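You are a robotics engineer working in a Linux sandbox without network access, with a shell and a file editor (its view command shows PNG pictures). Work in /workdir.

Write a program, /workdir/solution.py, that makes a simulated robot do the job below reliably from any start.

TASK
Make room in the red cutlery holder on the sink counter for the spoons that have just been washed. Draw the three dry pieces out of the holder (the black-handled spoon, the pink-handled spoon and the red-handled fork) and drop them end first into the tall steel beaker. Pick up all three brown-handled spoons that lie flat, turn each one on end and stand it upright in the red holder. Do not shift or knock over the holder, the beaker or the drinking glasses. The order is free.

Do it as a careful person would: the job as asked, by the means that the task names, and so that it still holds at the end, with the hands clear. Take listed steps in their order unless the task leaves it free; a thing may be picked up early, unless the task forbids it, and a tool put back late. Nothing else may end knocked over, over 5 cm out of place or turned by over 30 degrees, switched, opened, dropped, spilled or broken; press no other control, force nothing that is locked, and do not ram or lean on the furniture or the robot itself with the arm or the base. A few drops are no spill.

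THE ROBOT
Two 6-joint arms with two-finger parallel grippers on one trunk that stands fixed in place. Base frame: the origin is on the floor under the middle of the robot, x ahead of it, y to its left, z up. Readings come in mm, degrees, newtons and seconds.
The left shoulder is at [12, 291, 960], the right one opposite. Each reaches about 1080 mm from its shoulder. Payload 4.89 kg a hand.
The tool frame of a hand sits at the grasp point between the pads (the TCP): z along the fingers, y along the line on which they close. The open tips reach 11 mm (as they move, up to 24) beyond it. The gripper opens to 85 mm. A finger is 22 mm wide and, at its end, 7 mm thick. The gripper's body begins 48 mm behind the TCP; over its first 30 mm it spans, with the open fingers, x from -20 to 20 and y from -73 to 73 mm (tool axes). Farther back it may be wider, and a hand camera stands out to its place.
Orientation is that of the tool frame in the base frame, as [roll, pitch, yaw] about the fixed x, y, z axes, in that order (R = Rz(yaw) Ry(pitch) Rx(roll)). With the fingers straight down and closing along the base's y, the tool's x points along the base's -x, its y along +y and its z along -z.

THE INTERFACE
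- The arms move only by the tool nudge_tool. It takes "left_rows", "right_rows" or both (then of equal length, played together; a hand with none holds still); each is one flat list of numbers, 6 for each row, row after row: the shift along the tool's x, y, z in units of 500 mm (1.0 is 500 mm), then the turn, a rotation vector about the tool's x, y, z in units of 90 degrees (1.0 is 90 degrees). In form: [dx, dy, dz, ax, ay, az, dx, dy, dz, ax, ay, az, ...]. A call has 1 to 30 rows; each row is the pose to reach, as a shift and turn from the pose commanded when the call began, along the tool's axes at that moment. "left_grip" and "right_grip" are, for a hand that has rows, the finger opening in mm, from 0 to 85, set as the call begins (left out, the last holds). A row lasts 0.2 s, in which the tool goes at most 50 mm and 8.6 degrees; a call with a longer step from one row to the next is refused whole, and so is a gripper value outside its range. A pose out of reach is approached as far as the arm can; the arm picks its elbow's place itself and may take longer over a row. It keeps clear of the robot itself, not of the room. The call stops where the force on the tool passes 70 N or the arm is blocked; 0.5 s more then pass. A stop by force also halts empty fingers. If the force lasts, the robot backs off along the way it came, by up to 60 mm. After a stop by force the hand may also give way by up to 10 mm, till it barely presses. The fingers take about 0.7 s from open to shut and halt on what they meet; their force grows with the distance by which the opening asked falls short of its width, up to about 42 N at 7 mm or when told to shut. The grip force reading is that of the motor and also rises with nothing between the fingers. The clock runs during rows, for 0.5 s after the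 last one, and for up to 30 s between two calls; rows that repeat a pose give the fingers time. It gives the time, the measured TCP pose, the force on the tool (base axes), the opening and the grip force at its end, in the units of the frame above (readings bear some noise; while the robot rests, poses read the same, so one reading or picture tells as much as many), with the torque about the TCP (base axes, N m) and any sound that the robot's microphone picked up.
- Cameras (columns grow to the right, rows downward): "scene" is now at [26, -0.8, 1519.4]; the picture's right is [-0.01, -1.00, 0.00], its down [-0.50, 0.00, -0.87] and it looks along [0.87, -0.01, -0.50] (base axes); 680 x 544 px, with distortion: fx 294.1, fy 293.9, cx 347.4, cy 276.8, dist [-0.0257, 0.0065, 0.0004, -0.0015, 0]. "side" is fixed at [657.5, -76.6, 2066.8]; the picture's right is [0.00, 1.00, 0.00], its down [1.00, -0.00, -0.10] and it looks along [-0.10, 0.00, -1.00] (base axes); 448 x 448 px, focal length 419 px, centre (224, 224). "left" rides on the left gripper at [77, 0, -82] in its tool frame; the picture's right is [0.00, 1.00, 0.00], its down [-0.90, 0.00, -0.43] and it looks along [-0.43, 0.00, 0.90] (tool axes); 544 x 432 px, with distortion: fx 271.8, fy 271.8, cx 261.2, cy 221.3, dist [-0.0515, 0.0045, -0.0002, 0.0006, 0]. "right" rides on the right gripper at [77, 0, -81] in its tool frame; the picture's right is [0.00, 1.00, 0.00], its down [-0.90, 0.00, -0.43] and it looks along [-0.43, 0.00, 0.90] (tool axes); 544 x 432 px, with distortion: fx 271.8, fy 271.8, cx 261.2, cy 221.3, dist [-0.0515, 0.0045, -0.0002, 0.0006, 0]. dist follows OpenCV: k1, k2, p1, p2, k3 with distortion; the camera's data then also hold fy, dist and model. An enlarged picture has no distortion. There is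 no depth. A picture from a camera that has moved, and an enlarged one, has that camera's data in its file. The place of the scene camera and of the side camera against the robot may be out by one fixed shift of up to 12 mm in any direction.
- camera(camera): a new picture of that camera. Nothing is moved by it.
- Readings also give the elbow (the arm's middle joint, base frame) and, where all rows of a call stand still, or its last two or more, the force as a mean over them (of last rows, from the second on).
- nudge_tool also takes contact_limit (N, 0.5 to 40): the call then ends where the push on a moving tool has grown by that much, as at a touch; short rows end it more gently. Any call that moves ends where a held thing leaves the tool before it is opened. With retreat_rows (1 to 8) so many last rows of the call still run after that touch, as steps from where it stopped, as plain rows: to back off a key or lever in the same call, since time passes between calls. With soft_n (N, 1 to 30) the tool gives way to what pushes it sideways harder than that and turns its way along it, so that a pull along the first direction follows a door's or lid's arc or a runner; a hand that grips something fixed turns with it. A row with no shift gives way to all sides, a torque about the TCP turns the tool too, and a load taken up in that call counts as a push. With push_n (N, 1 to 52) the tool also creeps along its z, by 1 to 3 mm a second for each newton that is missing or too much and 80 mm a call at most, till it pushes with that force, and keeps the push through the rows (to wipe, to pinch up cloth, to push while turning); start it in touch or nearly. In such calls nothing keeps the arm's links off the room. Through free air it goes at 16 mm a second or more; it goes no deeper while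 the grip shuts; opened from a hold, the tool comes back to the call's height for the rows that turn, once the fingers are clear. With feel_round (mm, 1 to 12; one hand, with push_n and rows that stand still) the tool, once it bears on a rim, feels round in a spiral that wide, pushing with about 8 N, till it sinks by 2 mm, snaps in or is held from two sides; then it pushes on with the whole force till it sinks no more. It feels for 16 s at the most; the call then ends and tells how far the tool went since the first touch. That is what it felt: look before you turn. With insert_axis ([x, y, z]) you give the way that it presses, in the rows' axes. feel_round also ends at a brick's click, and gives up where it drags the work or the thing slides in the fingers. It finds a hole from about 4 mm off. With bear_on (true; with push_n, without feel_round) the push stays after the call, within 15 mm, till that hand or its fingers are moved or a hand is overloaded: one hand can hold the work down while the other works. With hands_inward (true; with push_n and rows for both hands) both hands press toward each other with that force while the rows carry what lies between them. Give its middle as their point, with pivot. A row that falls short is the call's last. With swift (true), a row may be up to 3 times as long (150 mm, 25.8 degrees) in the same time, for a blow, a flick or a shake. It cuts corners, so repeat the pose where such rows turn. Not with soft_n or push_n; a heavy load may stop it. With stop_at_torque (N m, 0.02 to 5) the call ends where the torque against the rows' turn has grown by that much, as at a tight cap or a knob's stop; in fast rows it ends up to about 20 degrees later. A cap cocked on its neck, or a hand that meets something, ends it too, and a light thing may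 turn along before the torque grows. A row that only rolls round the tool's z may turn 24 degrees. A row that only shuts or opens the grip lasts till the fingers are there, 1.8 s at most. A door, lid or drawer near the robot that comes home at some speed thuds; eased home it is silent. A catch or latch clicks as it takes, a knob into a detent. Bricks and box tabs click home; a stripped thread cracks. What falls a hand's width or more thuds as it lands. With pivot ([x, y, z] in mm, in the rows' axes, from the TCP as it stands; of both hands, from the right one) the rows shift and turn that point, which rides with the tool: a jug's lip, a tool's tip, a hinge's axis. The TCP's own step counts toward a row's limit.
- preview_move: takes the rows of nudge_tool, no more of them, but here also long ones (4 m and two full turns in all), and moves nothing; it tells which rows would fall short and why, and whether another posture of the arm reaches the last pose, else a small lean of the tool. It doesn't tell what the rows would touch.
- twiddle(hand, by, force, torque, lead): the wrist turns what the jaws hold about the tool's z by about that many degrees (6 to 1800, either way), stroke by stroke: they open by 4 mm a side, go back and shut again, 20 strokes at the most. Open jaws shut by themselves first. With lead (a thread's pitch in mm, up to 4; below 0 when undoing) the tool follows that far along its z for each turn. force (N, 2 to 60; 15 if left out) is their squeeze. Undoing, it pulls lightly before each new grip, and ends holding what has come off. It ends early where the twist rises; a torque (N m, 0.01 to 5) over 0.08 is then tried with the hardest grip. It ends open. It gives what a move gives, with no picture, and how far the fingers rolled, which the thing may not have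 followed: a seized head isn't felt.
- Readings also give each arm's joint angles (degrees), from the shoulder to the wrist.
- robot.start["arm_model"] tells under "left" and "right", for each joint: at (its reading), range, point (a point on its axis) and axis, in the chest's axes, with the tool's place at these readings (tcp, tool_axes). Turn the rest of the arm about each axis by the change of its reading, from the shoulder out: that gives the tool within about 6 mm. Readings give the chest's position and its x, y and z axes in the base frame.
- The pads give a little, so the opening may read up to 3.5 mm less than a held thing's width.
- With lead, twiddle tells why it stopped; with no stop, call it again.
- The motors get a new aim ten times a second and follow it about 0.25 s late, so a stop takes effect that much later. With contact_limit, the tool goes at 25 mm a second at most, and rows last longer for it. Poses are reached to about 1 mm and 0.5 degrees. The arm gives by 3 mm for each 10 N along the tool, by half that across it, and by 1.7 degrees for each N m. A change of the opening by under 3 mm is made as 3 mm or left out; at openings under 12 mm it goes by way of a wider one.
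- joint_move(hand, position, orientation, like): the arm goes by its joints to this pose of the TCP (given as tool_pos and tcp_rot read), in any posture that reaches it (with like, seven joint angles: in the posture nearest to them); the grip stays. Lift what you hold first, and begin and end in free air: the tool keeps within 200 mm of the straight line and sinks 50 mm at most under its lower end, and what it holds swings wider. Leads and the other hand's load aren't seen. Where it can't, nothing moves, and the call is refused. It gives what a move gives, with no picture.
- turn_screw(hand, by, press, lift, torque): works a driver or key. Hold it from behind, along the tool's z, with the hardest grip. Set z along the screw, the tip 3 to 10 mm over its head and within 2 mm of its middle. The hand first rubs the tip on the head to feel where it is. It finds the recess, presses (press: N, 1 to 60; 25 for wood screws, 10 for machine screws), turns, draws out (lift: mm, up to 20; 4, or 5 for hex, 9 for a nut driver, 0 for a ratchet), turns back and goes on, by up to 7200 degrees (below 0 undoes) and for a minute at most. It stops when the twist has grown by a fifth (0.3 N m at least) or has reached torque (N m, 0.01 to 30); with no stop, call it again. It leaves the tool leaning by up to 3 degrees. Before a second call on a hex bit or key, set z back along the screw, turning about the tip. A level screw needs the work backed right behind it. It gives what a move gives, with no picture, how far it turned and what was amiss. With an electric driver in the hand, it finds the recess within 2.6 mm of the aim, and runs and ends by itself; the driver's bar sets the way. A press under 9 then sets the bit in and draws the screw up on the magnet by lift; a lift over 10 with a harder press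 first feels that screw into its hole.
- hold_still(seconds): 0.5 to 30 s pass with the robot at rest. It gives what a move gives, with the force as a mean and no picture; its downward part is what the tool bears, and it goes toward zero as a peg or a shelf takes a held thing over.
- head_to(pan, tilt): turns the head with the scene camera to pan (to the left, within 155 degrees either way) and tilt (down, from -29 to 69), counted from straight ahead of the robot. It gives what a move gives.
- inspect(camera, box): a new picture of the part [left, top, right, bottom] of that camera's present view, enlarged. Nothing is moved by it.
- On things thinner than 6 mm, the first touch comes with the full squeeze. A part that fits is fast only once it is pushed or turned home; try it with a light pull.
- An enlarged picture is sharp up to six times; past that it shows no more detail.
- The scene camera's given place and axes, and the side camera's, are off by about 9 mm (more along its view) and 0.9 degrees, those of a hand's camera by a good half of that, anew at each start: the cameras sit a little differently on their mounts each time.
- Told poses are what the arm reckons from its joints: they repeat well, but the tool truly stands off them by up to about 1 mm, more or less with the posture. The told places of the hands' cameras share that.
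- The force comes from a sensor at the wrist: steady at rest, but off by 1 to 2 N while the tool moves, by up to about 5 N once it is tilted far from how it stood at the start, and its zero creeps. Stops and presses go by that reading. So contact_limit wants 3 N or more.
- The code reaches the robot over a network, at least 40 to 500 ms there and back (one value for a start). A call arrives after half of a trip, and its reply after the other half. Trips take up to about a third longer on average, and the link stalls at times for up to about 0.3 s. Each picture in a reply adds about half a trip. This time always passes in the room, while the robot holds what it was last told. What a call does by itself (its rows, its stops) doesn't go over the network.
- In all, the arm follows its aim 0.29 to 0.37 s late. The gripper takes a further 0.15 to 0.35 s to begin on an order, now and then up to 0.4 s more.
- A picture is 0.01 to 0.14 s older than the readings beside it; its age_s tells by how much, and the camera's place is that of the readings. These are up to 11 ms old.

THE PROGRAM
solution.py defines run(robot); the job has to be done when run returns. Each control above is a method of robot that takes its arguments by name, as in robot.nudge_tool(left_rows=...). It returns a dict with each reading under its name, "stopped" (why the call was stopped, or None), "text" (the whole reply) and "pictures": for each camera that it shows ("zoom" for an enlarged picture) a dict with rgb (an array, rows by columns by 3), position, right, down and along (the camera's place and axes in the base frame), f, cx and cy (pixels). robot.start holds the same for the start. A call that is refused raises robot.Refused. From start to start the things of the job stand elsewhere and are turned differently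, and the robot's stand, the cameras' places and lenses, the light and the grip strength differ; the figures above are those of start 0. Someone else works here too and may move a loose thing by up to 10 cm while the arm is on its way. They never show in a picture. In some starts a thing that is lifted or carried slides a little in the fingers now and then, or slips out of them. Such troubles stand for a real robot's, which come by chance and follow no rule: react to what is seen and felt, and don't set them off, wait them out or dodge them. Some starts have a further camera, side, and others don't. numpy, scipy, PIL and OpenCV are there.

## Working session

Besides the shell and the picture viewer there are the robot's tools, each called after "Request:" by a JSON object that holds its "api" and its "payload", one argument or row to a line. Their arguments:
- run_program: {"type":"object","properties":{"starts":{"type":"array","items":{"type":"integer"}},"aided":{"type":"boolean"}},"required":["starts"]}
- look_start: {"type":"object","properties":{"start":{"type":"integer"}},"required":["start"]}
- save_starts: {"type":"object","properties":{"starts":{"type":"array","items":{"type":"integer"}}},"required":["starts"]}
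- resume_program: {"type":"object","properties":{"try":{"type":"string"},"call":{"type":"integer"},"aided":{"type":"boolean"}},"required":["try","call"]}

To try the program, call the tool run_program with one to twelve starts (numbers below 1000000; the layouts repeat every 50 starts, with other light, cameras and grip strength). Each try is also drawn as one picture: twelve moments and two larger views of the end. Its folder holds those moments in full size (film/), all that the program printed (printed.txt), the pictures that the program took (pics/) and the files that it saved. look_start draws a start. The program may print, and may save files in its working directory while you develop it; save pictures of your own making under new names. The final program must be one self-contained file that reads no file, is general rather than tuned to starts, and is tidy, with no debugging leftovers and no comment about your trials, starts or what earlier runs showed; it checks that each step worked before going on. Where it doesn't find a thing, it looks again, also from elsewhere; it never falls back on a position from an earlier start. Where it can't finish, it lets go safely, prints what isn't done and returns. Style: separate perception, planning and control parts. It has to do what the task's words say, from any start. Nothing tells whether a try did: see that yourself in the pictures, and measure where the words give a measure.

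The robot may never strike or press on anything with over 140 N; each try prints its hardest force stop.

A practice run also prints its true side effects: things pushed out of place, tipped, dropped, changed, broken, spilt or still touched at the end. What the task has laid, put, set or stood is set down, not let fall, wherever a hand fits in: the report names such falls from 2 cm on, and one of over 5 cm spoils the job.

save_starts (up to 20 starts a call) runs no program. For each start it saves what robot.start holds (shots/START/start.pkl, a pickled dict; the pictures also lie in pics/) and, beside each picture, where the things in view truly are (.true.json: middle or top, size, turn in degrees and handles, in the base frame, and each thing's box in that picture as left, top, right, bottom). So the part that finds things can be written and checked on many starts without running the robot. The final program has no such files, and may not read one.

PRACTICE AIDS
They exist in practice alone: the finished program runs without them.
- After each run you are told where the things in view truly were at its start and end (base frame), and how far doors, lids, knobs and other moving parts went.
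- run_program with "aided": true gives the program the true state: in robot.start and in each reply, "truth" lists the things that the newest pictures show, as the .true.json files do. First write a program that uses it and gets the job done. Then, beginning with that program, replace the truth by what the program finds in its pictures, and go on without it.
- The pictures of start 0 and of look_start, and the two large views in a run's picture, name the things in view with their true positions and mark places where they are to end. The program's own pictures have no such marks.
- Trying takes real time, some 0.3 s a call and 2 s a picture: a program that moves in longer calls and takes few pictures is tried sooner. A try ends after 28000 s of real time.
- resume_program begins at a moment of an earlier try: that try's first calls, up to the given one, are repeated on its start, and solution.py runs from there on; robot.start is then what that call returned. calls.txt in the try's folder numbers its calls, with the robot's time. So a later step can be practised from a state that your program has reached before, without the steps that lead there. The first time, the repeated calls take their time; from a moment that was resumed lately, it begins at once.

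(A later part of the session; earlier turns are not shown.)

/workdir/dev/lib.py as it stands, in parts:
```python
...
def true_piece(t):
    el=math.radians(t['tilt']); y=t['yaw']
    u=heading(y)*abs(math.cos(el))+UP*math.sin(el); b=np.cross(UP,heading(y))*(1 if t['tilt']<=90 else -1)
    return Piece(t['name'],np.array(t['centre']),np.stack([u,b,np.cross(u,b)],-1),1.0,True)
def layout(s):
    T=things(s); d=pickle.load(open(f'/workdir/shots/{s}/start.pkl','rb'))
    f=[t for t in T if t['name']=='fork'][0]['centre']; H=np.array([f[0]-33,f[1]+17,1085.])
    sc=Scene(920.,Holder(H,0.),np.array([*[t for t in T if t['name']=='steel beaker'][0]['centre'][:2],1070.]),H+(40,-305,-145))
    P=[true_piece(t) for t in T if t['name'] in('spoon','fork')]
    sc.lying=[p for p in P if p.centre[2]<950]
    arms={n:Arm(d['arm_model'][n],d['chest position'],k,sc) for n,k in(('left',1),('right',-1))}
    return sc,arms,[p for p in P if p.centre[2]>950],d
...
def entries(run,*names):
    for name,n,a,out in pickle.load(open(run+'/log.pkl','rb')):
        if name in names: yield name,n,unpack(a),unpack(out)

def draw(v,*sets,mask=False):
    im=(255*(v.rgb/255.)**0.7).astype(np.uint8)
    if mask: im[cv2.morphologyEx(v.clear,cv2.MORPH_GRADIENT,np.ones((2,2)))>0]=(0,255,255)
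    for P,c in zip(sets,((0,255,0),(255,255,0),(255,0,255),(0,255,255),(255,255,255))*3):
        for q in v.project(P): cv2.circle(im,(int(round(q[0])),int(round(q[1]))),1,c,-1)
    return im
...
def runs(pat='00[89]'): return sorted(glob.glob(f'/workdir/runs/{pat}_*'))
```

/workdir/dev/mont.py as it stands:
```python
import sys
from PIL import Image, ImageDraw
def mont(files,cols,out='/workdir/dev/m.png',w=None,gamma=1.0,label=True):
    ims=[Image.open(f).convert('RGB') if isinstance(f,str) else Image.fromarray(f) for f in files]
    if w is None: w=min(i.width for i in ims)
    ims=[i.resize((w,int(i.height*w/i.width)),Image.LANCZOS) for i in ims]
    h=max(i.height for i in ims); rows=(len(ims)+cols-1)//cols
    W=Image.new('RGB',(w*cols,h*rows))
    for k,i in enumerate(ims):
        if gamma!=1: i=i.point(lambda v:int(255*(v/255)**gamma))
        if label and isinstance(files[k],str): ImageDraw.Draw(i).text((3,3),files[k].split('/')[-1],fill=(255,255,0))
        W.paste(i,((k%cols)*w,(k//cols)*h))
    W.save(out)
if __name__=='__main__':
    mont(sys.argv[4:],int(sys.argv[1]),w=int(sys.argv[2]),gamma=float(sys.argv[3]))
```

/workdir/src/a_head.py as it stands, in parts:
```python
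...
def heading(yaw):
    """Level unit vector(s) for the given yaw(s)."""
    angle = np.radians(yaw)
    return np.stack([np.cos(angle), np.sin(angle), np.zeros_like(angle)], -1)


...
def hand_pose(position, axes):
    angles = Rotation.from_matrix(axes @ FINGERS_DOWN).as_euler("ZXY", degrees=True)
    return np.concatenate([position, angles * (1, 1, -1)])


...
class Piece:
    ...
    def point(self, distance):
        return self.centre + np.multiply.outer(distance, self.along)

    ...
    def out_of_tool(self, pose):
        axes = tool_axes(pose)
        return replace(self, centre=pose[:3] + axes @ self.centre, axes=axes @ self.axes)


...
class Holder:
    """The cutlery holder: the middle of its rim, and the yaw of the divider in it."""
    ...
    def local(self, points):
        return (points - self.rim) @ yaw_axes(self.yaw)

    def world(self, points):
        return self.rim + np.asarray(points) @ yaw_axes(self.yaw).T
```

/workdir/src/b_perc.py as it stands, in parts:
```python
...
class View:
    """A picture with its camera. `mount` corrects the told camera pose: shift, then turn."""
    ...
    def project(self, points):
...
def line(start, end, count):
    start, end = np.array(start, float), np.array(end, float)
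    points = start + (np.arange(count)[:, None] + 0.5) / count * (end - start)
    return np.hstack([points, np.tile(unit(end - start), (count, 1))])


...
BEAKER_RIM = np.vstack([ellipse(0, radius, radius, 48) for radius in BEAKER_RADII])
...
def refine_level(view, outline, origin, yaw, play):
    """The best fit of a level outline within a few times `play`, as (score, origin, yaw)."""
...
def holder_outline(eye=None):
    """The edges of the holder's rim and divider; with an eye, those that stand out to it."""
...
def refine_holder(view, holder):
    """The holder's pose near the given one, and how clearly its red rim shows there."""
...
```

View /workdir/start0/pics/000_scene.png

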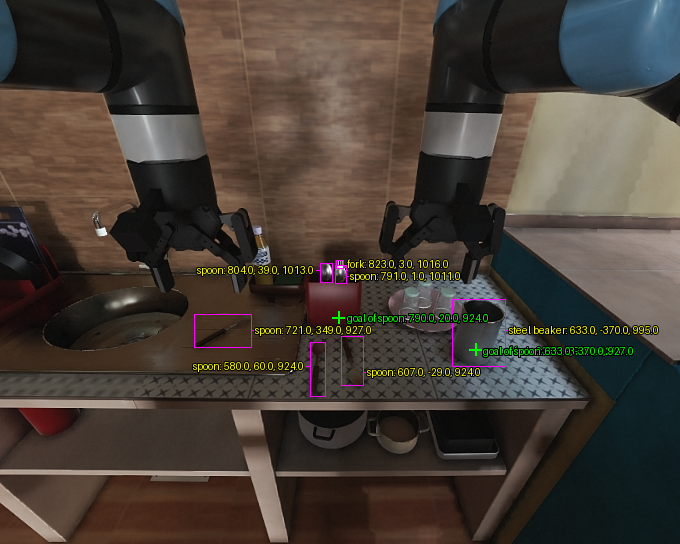

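```bash
cd /workdir/dev && cat > t17.py <<'E'
from lib import *
ims=[]
for s in range(30):
    sc,arms,st,d=layout(s)
    k=0.27
    im=np.full((int(680*k),int(1200*k),3),255,np.uint8)
    P=lambda p:(int((620-p[1])*k),int((1090-p[0])*k))
    H=sc.holder.rim
    cv2.rectangle(im,P(H+(245,620,0)),P(H+(-305,-560,0)),(225,225,225),-1)
    cv2.rectangle(im,P(H+(235,620,0)),P(H+(-240,85,0)),(200,180,150),-1)
    cv2.rectangle(im,P(H+(50,82,0)),P(H-(50,82,0)),(255,0,0),-1)
    cv2.circle(im,P(sc.tray),int(125*k),(255,170,200),-1)
    cv2.circle(im,P(sc.beaker),int(52*k),(90,90,90),-1)
    for p in sc.lying:
        cv2.line(im,P(p.point(-92)),P(p.point(50)),(0,0,0),2); cv2.circle(im,P(p.point(70)),5,(0,0,255),-1)
    cv2.putText(im,str(s),(5,20),0,0.6,(0,0,0),2)
    cv2.rectangle(im,(0,0),im.shape[1::-1],(0,0,0),1)
    ims.append(im)
cv2.imwrite('/tmp/lay.png',np.vstack([np.hstack(ims[i*5:i*5+5]) for i in range(6)])[...,::-1])
E
python3 t17.py
```

```text
(no output)
```

View /tmp/lay.png

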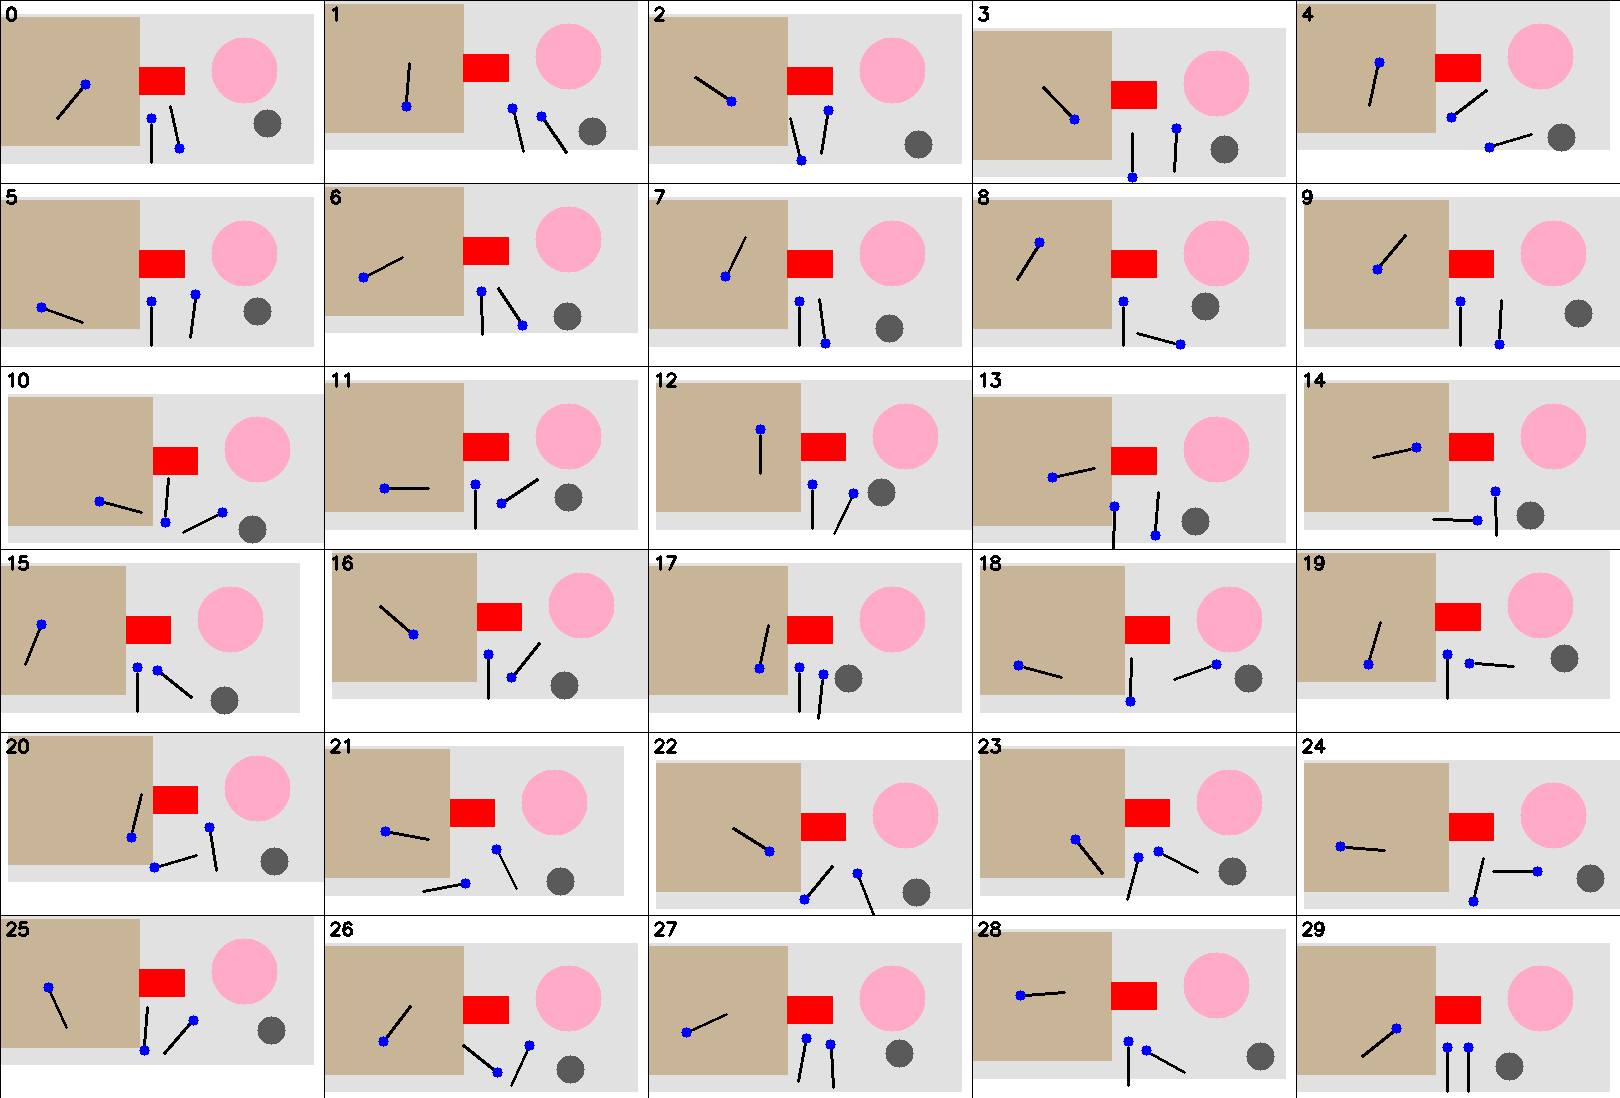

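```bash
cd /workdir/dev && python3 - <<'E'
from lib import *
seen={}
for s in range(30):
    sc,_,_,_=layout(s)
    for f in glob.glob(f'/workdir/shots/{s}/pics/*.true.json'):
        for t in json.load(open(f))['things']:
            if t['name'] in('spoon','fork','steel beaker'): continue
            c=np.array(t.get('centre',t.get('top')))-sc.holder.rim*(1,1,0)
            seen.setdefault((t['name'],tuple(np.round(c)),str(t.get('size')),t.get('yaw')),[]).append(s)
for k,v in seen.items(): print(k[0],np.array(k[1]),k[2:],len(set(v)))
ims=[cv2.imread(f'/workdir/shots/{s}/pics/000_scene.png')[120:470] for s in (1,3,10,16,22,28)]
cv2.imwrite('/tmp/a.png',np.vstack([np.hstack(ims[i*2:i*2+2]) for i in range(3)]))
E
```

```text
cutlery holder [  0.   0. 924.] ('[150.0, 80.0]', -90.0) 15
cutlery holder [   0.    0. 1002.] ('[165.0, 100.0, 165.0]', -90.0) 1
drinking glass [  20. -247.  970.] ('[67.0, 64.0, 92.0]', -90.0) 3
```

View /tmp/a.png

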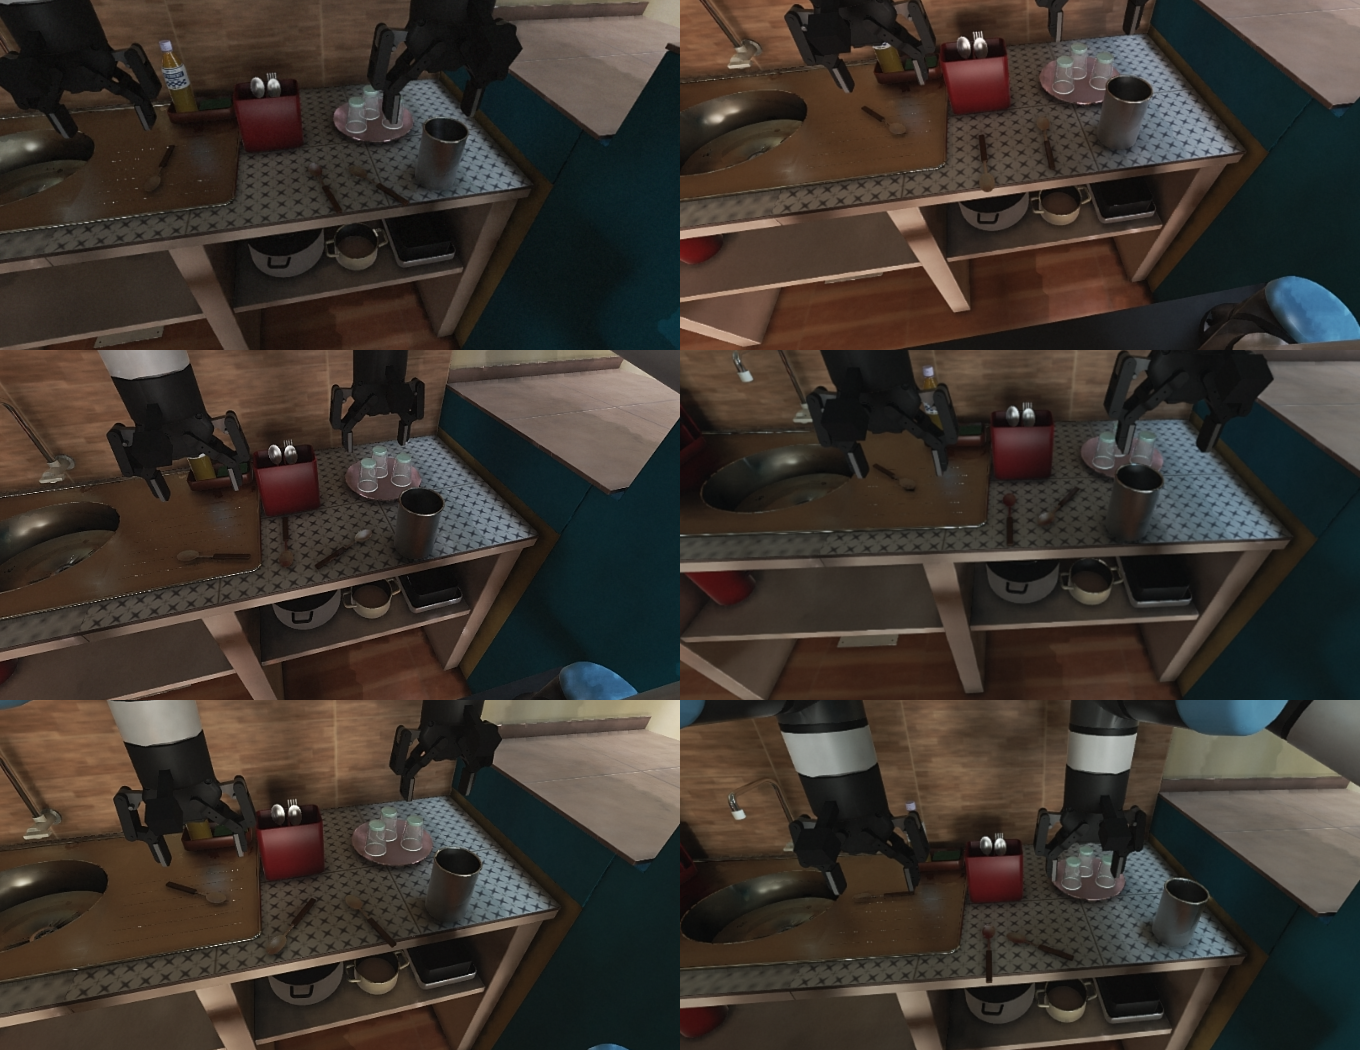

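```bash
cd /workdir/dev && python3 - <<'E'
from lib import *
def tri(obs):
    V=[]
    for s,px in obs:
        sc,_,_,d=layout(s); V.append((View(d['pictures']['scene']),sc.holder.rim*(1,1,0),np.array(px)))
    r=least_squares(lambda x:np.concatenate([v.project(x+h)-p for v,h,p in V]),[0,0,1100.])
    return r.x,r.fun
print('ledge corner',tri([(1,(610,256)),(3,(652,228)),(10,(583,260)),(22,(648,281)),(28,(642,332)),(16,(665,275))]))
print('ledge back',tri([(10,(448,166)),(22,(458,174)),(28,(480,213)),(16,(512,148)),(0,(497,230))]))
print('spout',tri([(16,(63,145)),(28,(58,228)),(0,(100,228))]))
print('counter corner',tri([(1,(528,307)),(3,(560,272)),(10,(535,307)),(22,(556,331)),(28,(574,383)),(16,(606,310)),(0,(588,401))]))
print(layout(0)[3]['arm_model']['right']['range'])
E
```

```text
ledge corner (array([-338.2, -706.4, 1078.2]), array([ -8.8,   5. , -10.2,   0.4,  11. ,   8.3, -15.3,  -0.9,  -4.9,  -5.5,  27. ,  -4.1]))
ledge back (array([ 112.6, -516.6, 1173.4]), array([-8.4,  4.1,  0.4, -5.4, -6.9,  0.4, 10.3, -0.3,  2.7,  3.4]))
spout (array([ 554.4, 1115.9, 1033.8]), array([ 2.2,  6.1, -6.9, -6.4,  5.4, -0.1]))
counter corner (array([-360.4, -555. ,  981.5]), array([  4.5,   0.6,  -1.7,   3.7,  -2.6,   7.7,   6.3,   0.3, -10.4, -12.5,  -0.6,   3.3,   5.2,  -2.4]))
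[[-170.0, 170.0], [-95.0, 112.0], [0.0, 0.0], [2.0, 164.0], [-66.0, 273.0], [-170.0, 170.0], [-175.0, 175.0]]
```

```bash
cd /workdir/dev && python3 - <<'E'
from lib import *
for r in runs():
    s=int(r.split('start')[-1]); sc,_,_,_=layout(s)
    L=[e for e in pickle.load(open(r+'/log.pkl','rb')) if e[0]=='look']
    if not L: continue
    T=L[-1][2][0][1]['truth']
    out=[]
    for t in T:
        if t['name'] in('spoon','fork') and 'centre' in t:
            p=true_piece(t); c=sc.holder.local(p.centre)
            if abs(c[1])<90 and abs(c[0])<60: out.append(f"c({c[0]:.0f},{c[1]:.0f}) t{t['tilt']} y{t['yaw']:.0f}")
    print(s,out)
E
grep -A14 'stand_in_holder' /workdir/runs/009_start6/trace.txt | cut -c1-200 | head -60
```

```text
0 ['c(16,41) t76 y0', 'c(29,42) t79 y0', 'c(23,-41) t75 y0']
3 ['c(10,40) t72 y-2', 'c(22,41) t74 y0', 'c(24,-41) t75 y0']
1 ['c(11,38) t72 y0', 'c(23,42) t75 y0', 'c(22,-43) t75 y-1']
11 ['c(15,42) t75 y0', 'c(28,40) t79 y0', 'c(23,-39) t75 y1']
13 ['c(15,42) t75 y0', 'c(28,44) t79 y7', 'c(23,-40) t75 y1']
15 ['c(9,41) t71 y1', 'c(23,43) t75 y0', 'c(22,-41) t74 y0']
2 ['c(29,-41) t80 y0']
4 ['c(15,43) t76 y5', 'c(29,40) t80 y0', 'c(28,-39) t79 y2']
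5 ['c(23,40) t75 y0', 'c(23,-41) t75 y0']
6 ['c(22,40) t75 y-1', 'c(30,41) t75 y-2', 'c(33,-43) t80 y-2']
7 ['c(33,-17) t83 y0']
9 ['c(22,43) t74 y1', 'c(14,-41) t75 y0', 'c(29,-41) t79 y0']
> stand_in_holder right
   #96 t165.9 r [ 623.9  -58.4 1090.9  -82.6    0.2    6.6] o 29.7 F [0.1, -0.5, -0.7] q7 -73.9  
   #97 t169.4 r [ 708.9   20.  1115.    -0.1   -0.1   55.7] o 29.7 F [2.2, -1.7, 1.8] q7 -160.5  
     T spoo(732,20,1038 y177 t91 f945)
   find_holder [ 840.   20. 1085.] y0.0 
     T spoo(732,20,1038 y178 t91 f945)
   find_held spoonB[ 732.    19.9 1038. ] y177 e89 s1.00 was spoonB[ 727.5   19.9 1037.9] y1 e87 s1.00
> lower right
   #100 t172.8 r [ 812.6  -20.5 1287.4    0.2   -0.1   54.7] o 29.7 F [2.1, -1.6, 2.0] q7 -165.5  
     T spoo(835,-21,1209 y29 t90 f1116)
   #102 t177.5 r [ 832.1  -20.6 1194.5    0.2   -0.1   51.5] o 29.7 F [2.0, -1.5, 2.2] q7 -165.1  
   #103 t181.8 r [ 849.6  -21.4 1108.    -0.3   -0.1   48.5] o 29.7 F [1.7, -1.4, 1.9] q7 -164.4  
   #104 t184.2 r [ 850.   -21.2 1096.3   -0.3   -0.1   48.5] o 29.7 F [1.9, -1.8, 2.4] q7 -164.3 stopped in row 8 (right hand): the force on the tool changed by as much as was asked; the commanded pos
     T spoo(864,-21,1016 y0 t84 f924)
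   #106 t185.7 r [ 850.   -21.3 1096.3   -0.3   -0.1   48.5] o 40.2 F [1.4, -2.0, 1.4] q7 -164.3  
--
> stand_in_holder left
   #147 t266.8 l [ 708.4   20.2 1115.6   -0.1   -0.3   56.1] o 30.4 F [-3.9, 0.2, 0.3] q7 -162.8  
     T spoo(724,19,1042 y28 t89 f950)
   find_holder [ 840.   20. 1085.] y0.0 
   find_held spoonB[ 724.    19.7 1042. ] y178 e79 s1.00 was spoonB[ 728.1   19.7 1041.6] y179 e76 s1.00
> lower left
   #150 t270.1 l [ 832.9   60.9 1285.     0.2   -0.1   45.7] o 30.4 F [-3.4, -0.2, 0.5] q7 -165.6  
     T spoo(836,60,1209 y1 t79 f1117)
   #152 t274.8 l [ 850.8   61.  1194.    -0.2   -0.1   42.7] o 30.4 F [-2.7, -0.3, 0.8] q7 -165.9  
   #153 t279.3 l [ 869.2   61.2 1103.     0.3    0.4   39.2] o 30.4 F [-3.5, -0.6, 0.7] q7 -165.5  
   #154 t281.9 l [ 868.8   61.5 1091.4   -0.3   -0.2   39.7] o 30.4 F [-2.8, 0.1, 0.7] q7 -165.9 stopped in row 8 (left hand): the force on the tool changed by as much as was asked; the commanded pose
     T spoo(863,61,1016 y0 t73 f925) spoo(874,-22,1017 y0 t78 f925) cutl(843,20,1004 y-90 t2 f920)
   #156 t283.3 l [ 869.6   61.5 1091.    -0.3   -0.1   39.7] o 39.9 F [-2.3, 0.4, 0.7] q7 -165.9  
   #157 t284.8 l [ 834.7   62.1 1146.    -0.2   -0.2   39.7] o 39.9 F [-2.5, -0.3, -0.3] q7 -165.2  
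     T spoo(869,62,1014 y1 t74 f924) spoo(873,-23,1016 y-2 t80 f924) cutl(845,20,1002 y-92 t0 f920)
--
> stand_in_holder left
   #169 t305.9 l [ 648.7  225.3 1115.    80.7   -0.4   17.8] o 30.1 F [-0.2, 0.8, 0.5] q7 -86.4  
   #170 t309.4 l [ 708.    19.7 1116.2    0.1    0.    55.9] o 30.1 F [-3.4, 0.1, 0.4] q7 -162.7  
     T spoo(732,19,1039 y178 t92 f946)
   find_holder [ 845.   20. 1085.] y-2.0 
     T spoo(732,20,1039 y178 t92 f946)
   find_held spoonB[ 732.    19.7 1039. ] y-180 e88 s1.00 was spoonB[ 727.    19.7 1039.1] y0 e88 s1.00
> lower left
   #173 t313.6 l [ 820.6   61.8 1287.3   -2.1   -0.3   53.8] o 30.1 F [-3.1, -0.1, 0.0] q7 -168.9  
     T spoo(842,60,1209 y105 t90 f1116)
   #175 t318.2 l [ 827.9   62.4 1194.9   -2.1    0.1   50.8] o 30.1 F [-3.4, -0.6, 0.7] q7 -168.7  
   #176 t322.6 l [ 834.    61.6 1107.8   -2.2   -0.1   47.7] o 30.1 F [-3.2, -0.5, 0.6] q7 -168.2  
   #177 t324.9 l [ 834.4   61.3 1096.3   -1.7   -0.1   48.2] o 30.1 F [-3.2, -0.4, 1.2] q7 -167.8 stopped in row 8 (left hand): the force on the tool changed by as much as was asked; the commanded pos
     T spoo(848,60,1016 y0 t84 f924) spoo(870,61,1014 y-2 t75 f924)
   #179 t326.5 l [ 834.5   61.3 1096.4   -1.7   -0.1   47.7] o 40.2 F [-3.4, -0.5, 0.9] q7 -167.7  
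```

```bash
cd /workdir/dev && cat t15.py && python3 - <<'E'
from lib import *
import numpy as np
P=[]
for s in range(30):
    d=layout(s)[3]
    for h in('left','right'):
        P.append(hand_pose(d[h+'_tool_pos'],Rotation.from_euler('xyz',d[h+'_tcp_rot'],degrees=True).as_matrix()))
P=np.array(P); P[:,3]%=360
print(P[::2].min(0),P[::2].max(0)); print(P[1::2].min(0),P[1::2].max(0))
E
```

```text
from lib import *
rng=np.random.default_rng(0)
for run in runs():
    R={'b':[],'h':[],'B':[],'p':[]}; pieces=None
    for n,k,a,out in entries(run,'look','find_holder','find_beaker','find_standing'):
        if n=='find_holder': h=out; continue
        if n=='find_standing': pieces=out; continue
        if n=='find_beaker':
            b=out
            if not hasattr(a[0][0],'hand_pose') or a[0][0].hand_opening>80:
                f=search_level(a[0],BEAKER_RIM,a[1],a[2]+150,[0.],3); R['B']+=[*(f[0][1]-b)[:2],f[0][0]*10,f[1][0]*10]
            if not hasattr(a[0][0],'hand_pose'):
                f=search_level(a[0],TRAY_RIM,a[1],a[2]+20,[0.],3); R['B']+=[*(f[0][1]-h.rim-(40,-305,0))[:2],f[0][0]*10,f[1][0]*10]
            continue
        v,L=a
        if pieces is not None:
            p=next_to_draw(pieces,h); pieces=None; O=np.vstack([HEADS[p.kind],NECK])
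            def fit(c): 
                return climb(lambda r:v.edge_match(O,c+r,np.tile(p.axes,(len(r),1,1)),.6),(0,0,0),(2,2,1),rounds=5,count=100)
            f,s=fit(p.centre); R['p'].append([f[1],s*10,10*max(fit(p.centre+d*heading(y))[1] for d,y in zip(rng.uniform(15,60,4),rng.uniform(0,360,4)))]); continue
        if L is None or v.hand_pose[2]<1250 or not v.distortion.any(): continue
        p=L.out_of_tool(v.hand_pose)
        for part in (HANDLE_SIDES,HEADS[p.kind]): v.hide(opts(p,part*(1,1.15,1,1,1,1)))
        offs=[np.zeros(3)]+[d*heading(y) for d,y in zip(rng.uniform(20,100,5),rng.uniform(0,360,5))]
        if np.linalg.norm((p.centre-b)[:2])<60:
            F=[refine_level(v,BEAKER_RIM,b+o,0.,3) for o in offs]; R['b'].append([*(F[0][1]-b)[:2],F[0][0]*10,10*max(f[0] for f in F[1:])])
        else:
            F=[refine_holder(v,Holder(h.rim+o,h.yaw)) for o in offs]; R['h'].append([*(F[0][0].rim-h.rim)[:2],F[0][1]*10,10*max(f[1] for f in F[1:])])
    print(run[-7:],np.array(R['B']).round().astype(int),*[f"{k}{np.abs(R[k])[:,:-2].max():.0f} {np.min(R[k],0)[-2]:.1f}/{np.max(R[k],0)[-1]:.1f}" for k in 'bhp' if R[k]])
[ 325.1   84.  1260.6  179.8   -0.1   -0.2] [ 440.8  217.3 1337.1  180.1    0.1    0.1]
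[ 337.4 -242.4 1260.3  179.9   -0.2   -0.1] [ 440.3  -91.2 1333.4  180.1    0.1    0.1]
```

```bash
cd /workdir/dev && cat > t18.py <<'E'
from lib import *
rng=np.random.default_rng(0); ims=[]
for run in runs():
    R={'b':[],'h':[]}
    for n,k,a,out in entries(run,'look','find_holder','find_beaker'):
        if n=='find_holder': h=out; continue
        if n=='find_beaker': b=out; continue
        v,L=a
        if L is None or v.hand_pose[2]>1105 or not v.distortion.any(): continue
        p=L.out_of_tool(v.hand_pose)
        offs=[np.zeros(3)]+[d*heading(y) for d,y in zip(rng.uniform(30,100,6),rng.uniform(0,360,6))]
        if np.linalg.norm((p.centre-b)[:2])<60:
            F=[refine_level(v,BEAKER_RIM,b+o,0.,3) for o in offs]; R['b'].append([*(F[0][1]-b)[:2],F[0][0]*10,10*max(f[0] for f in F[1:])])
            if len(R['b'])==3: ims.append(draw(v,F[0][1]+BEAKER_RIM[:,:3],mask=True))
        else:
            F=[refine_holder(v,Holder(h.rim+o,h.yaw)) for o in offs]; R['h'].append([*(F[0][0].rim-h.rim)[:2],F[0][1]*10,10*max(f[1] for f in F[1:])])
            if len(R['h'])==3: ims.append(draw(v,F[0][0].world(holder_outline()[:,:3]),mask=True))
    print(run[-7:],*[f"{k}{np.abs(R[k])[:,:-2].max():.0f} {np.min(R[k],0)[-2]:.1f}/{np.max(R[k],0)[-1]:.1f}" for k in 'bh' if R[k]])
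cv2.imwrite('/tmp/a.png',np.vstack([np.hstack(ims[:3]),np.hstack(ims[3:6])])[...,::-1])
E
python3 t18.py
```

```text
_start0 h1 5.4/1.6
_start3 h1 6.0/4.4
_start1 h1 6.7/3.0
start11 h1 5.6/3.7
start13 h1 4.4/3.1
start15 h1 5.8/1.5
_start2 h1 6.9/1.0
_start4 h2 4.8/1.7
_start5 h2 5.2/2.5
_start6 h7 4.0/2.1
_start7
_start9 h1 6.7/2.9
```

View /tmp/a.png

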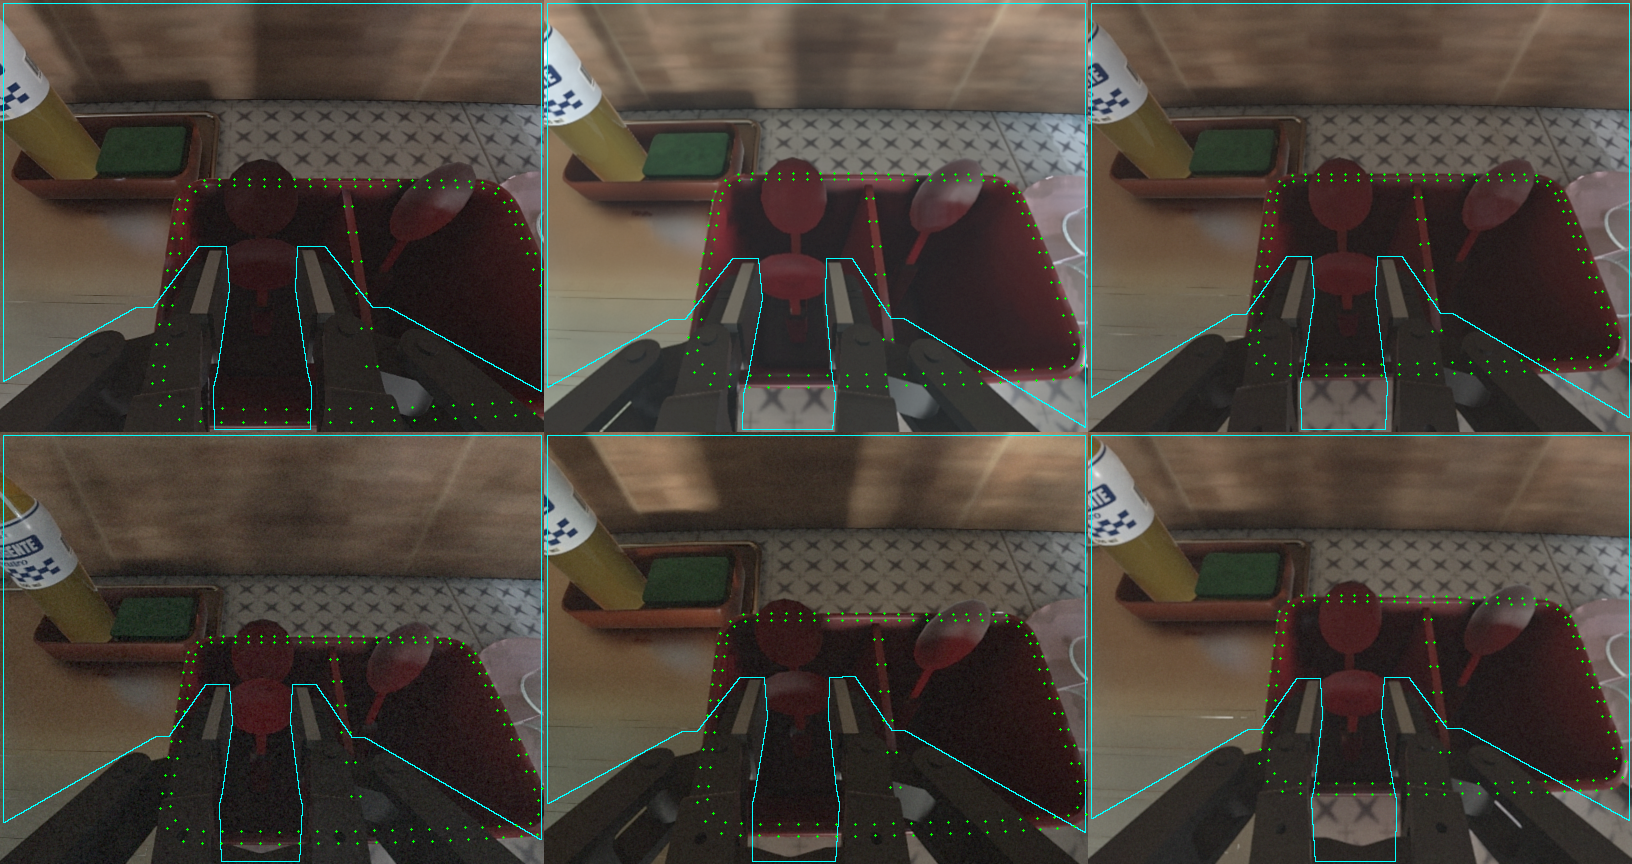

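```bash
cd /workdir/dev && sed -i 's/>1105/>1130/' t18.py && python3 t18.py
```

```text
_start0 b2 2.5/3.2 h1 5.4/4.0
_start3 b8 2.0/3.6 h1 6.0/3.5
_start1 b3 2.5/2.7 h1 6.7/1.8
start11 b6 1.8/2.4 h1 5.6/2.4
start13 b5 2.3/2.9 h1 4.4/3.5
start15 b2 2.7/3.3 h1 5.8/2.6
_start2 b11 2.3/3.4 h1 6.9/4.3
_start4 b2 1.9/3.0 h2 4.8/2.9
_start5 b5 1.7/3.0 h2 5.2/3.8
_start6 b2 2.5/3.0 h7 4.0/1.7
_start7 b10 1.9/3.0
_start9 b3 3.3/3.4 h1 6.7/4.3
```

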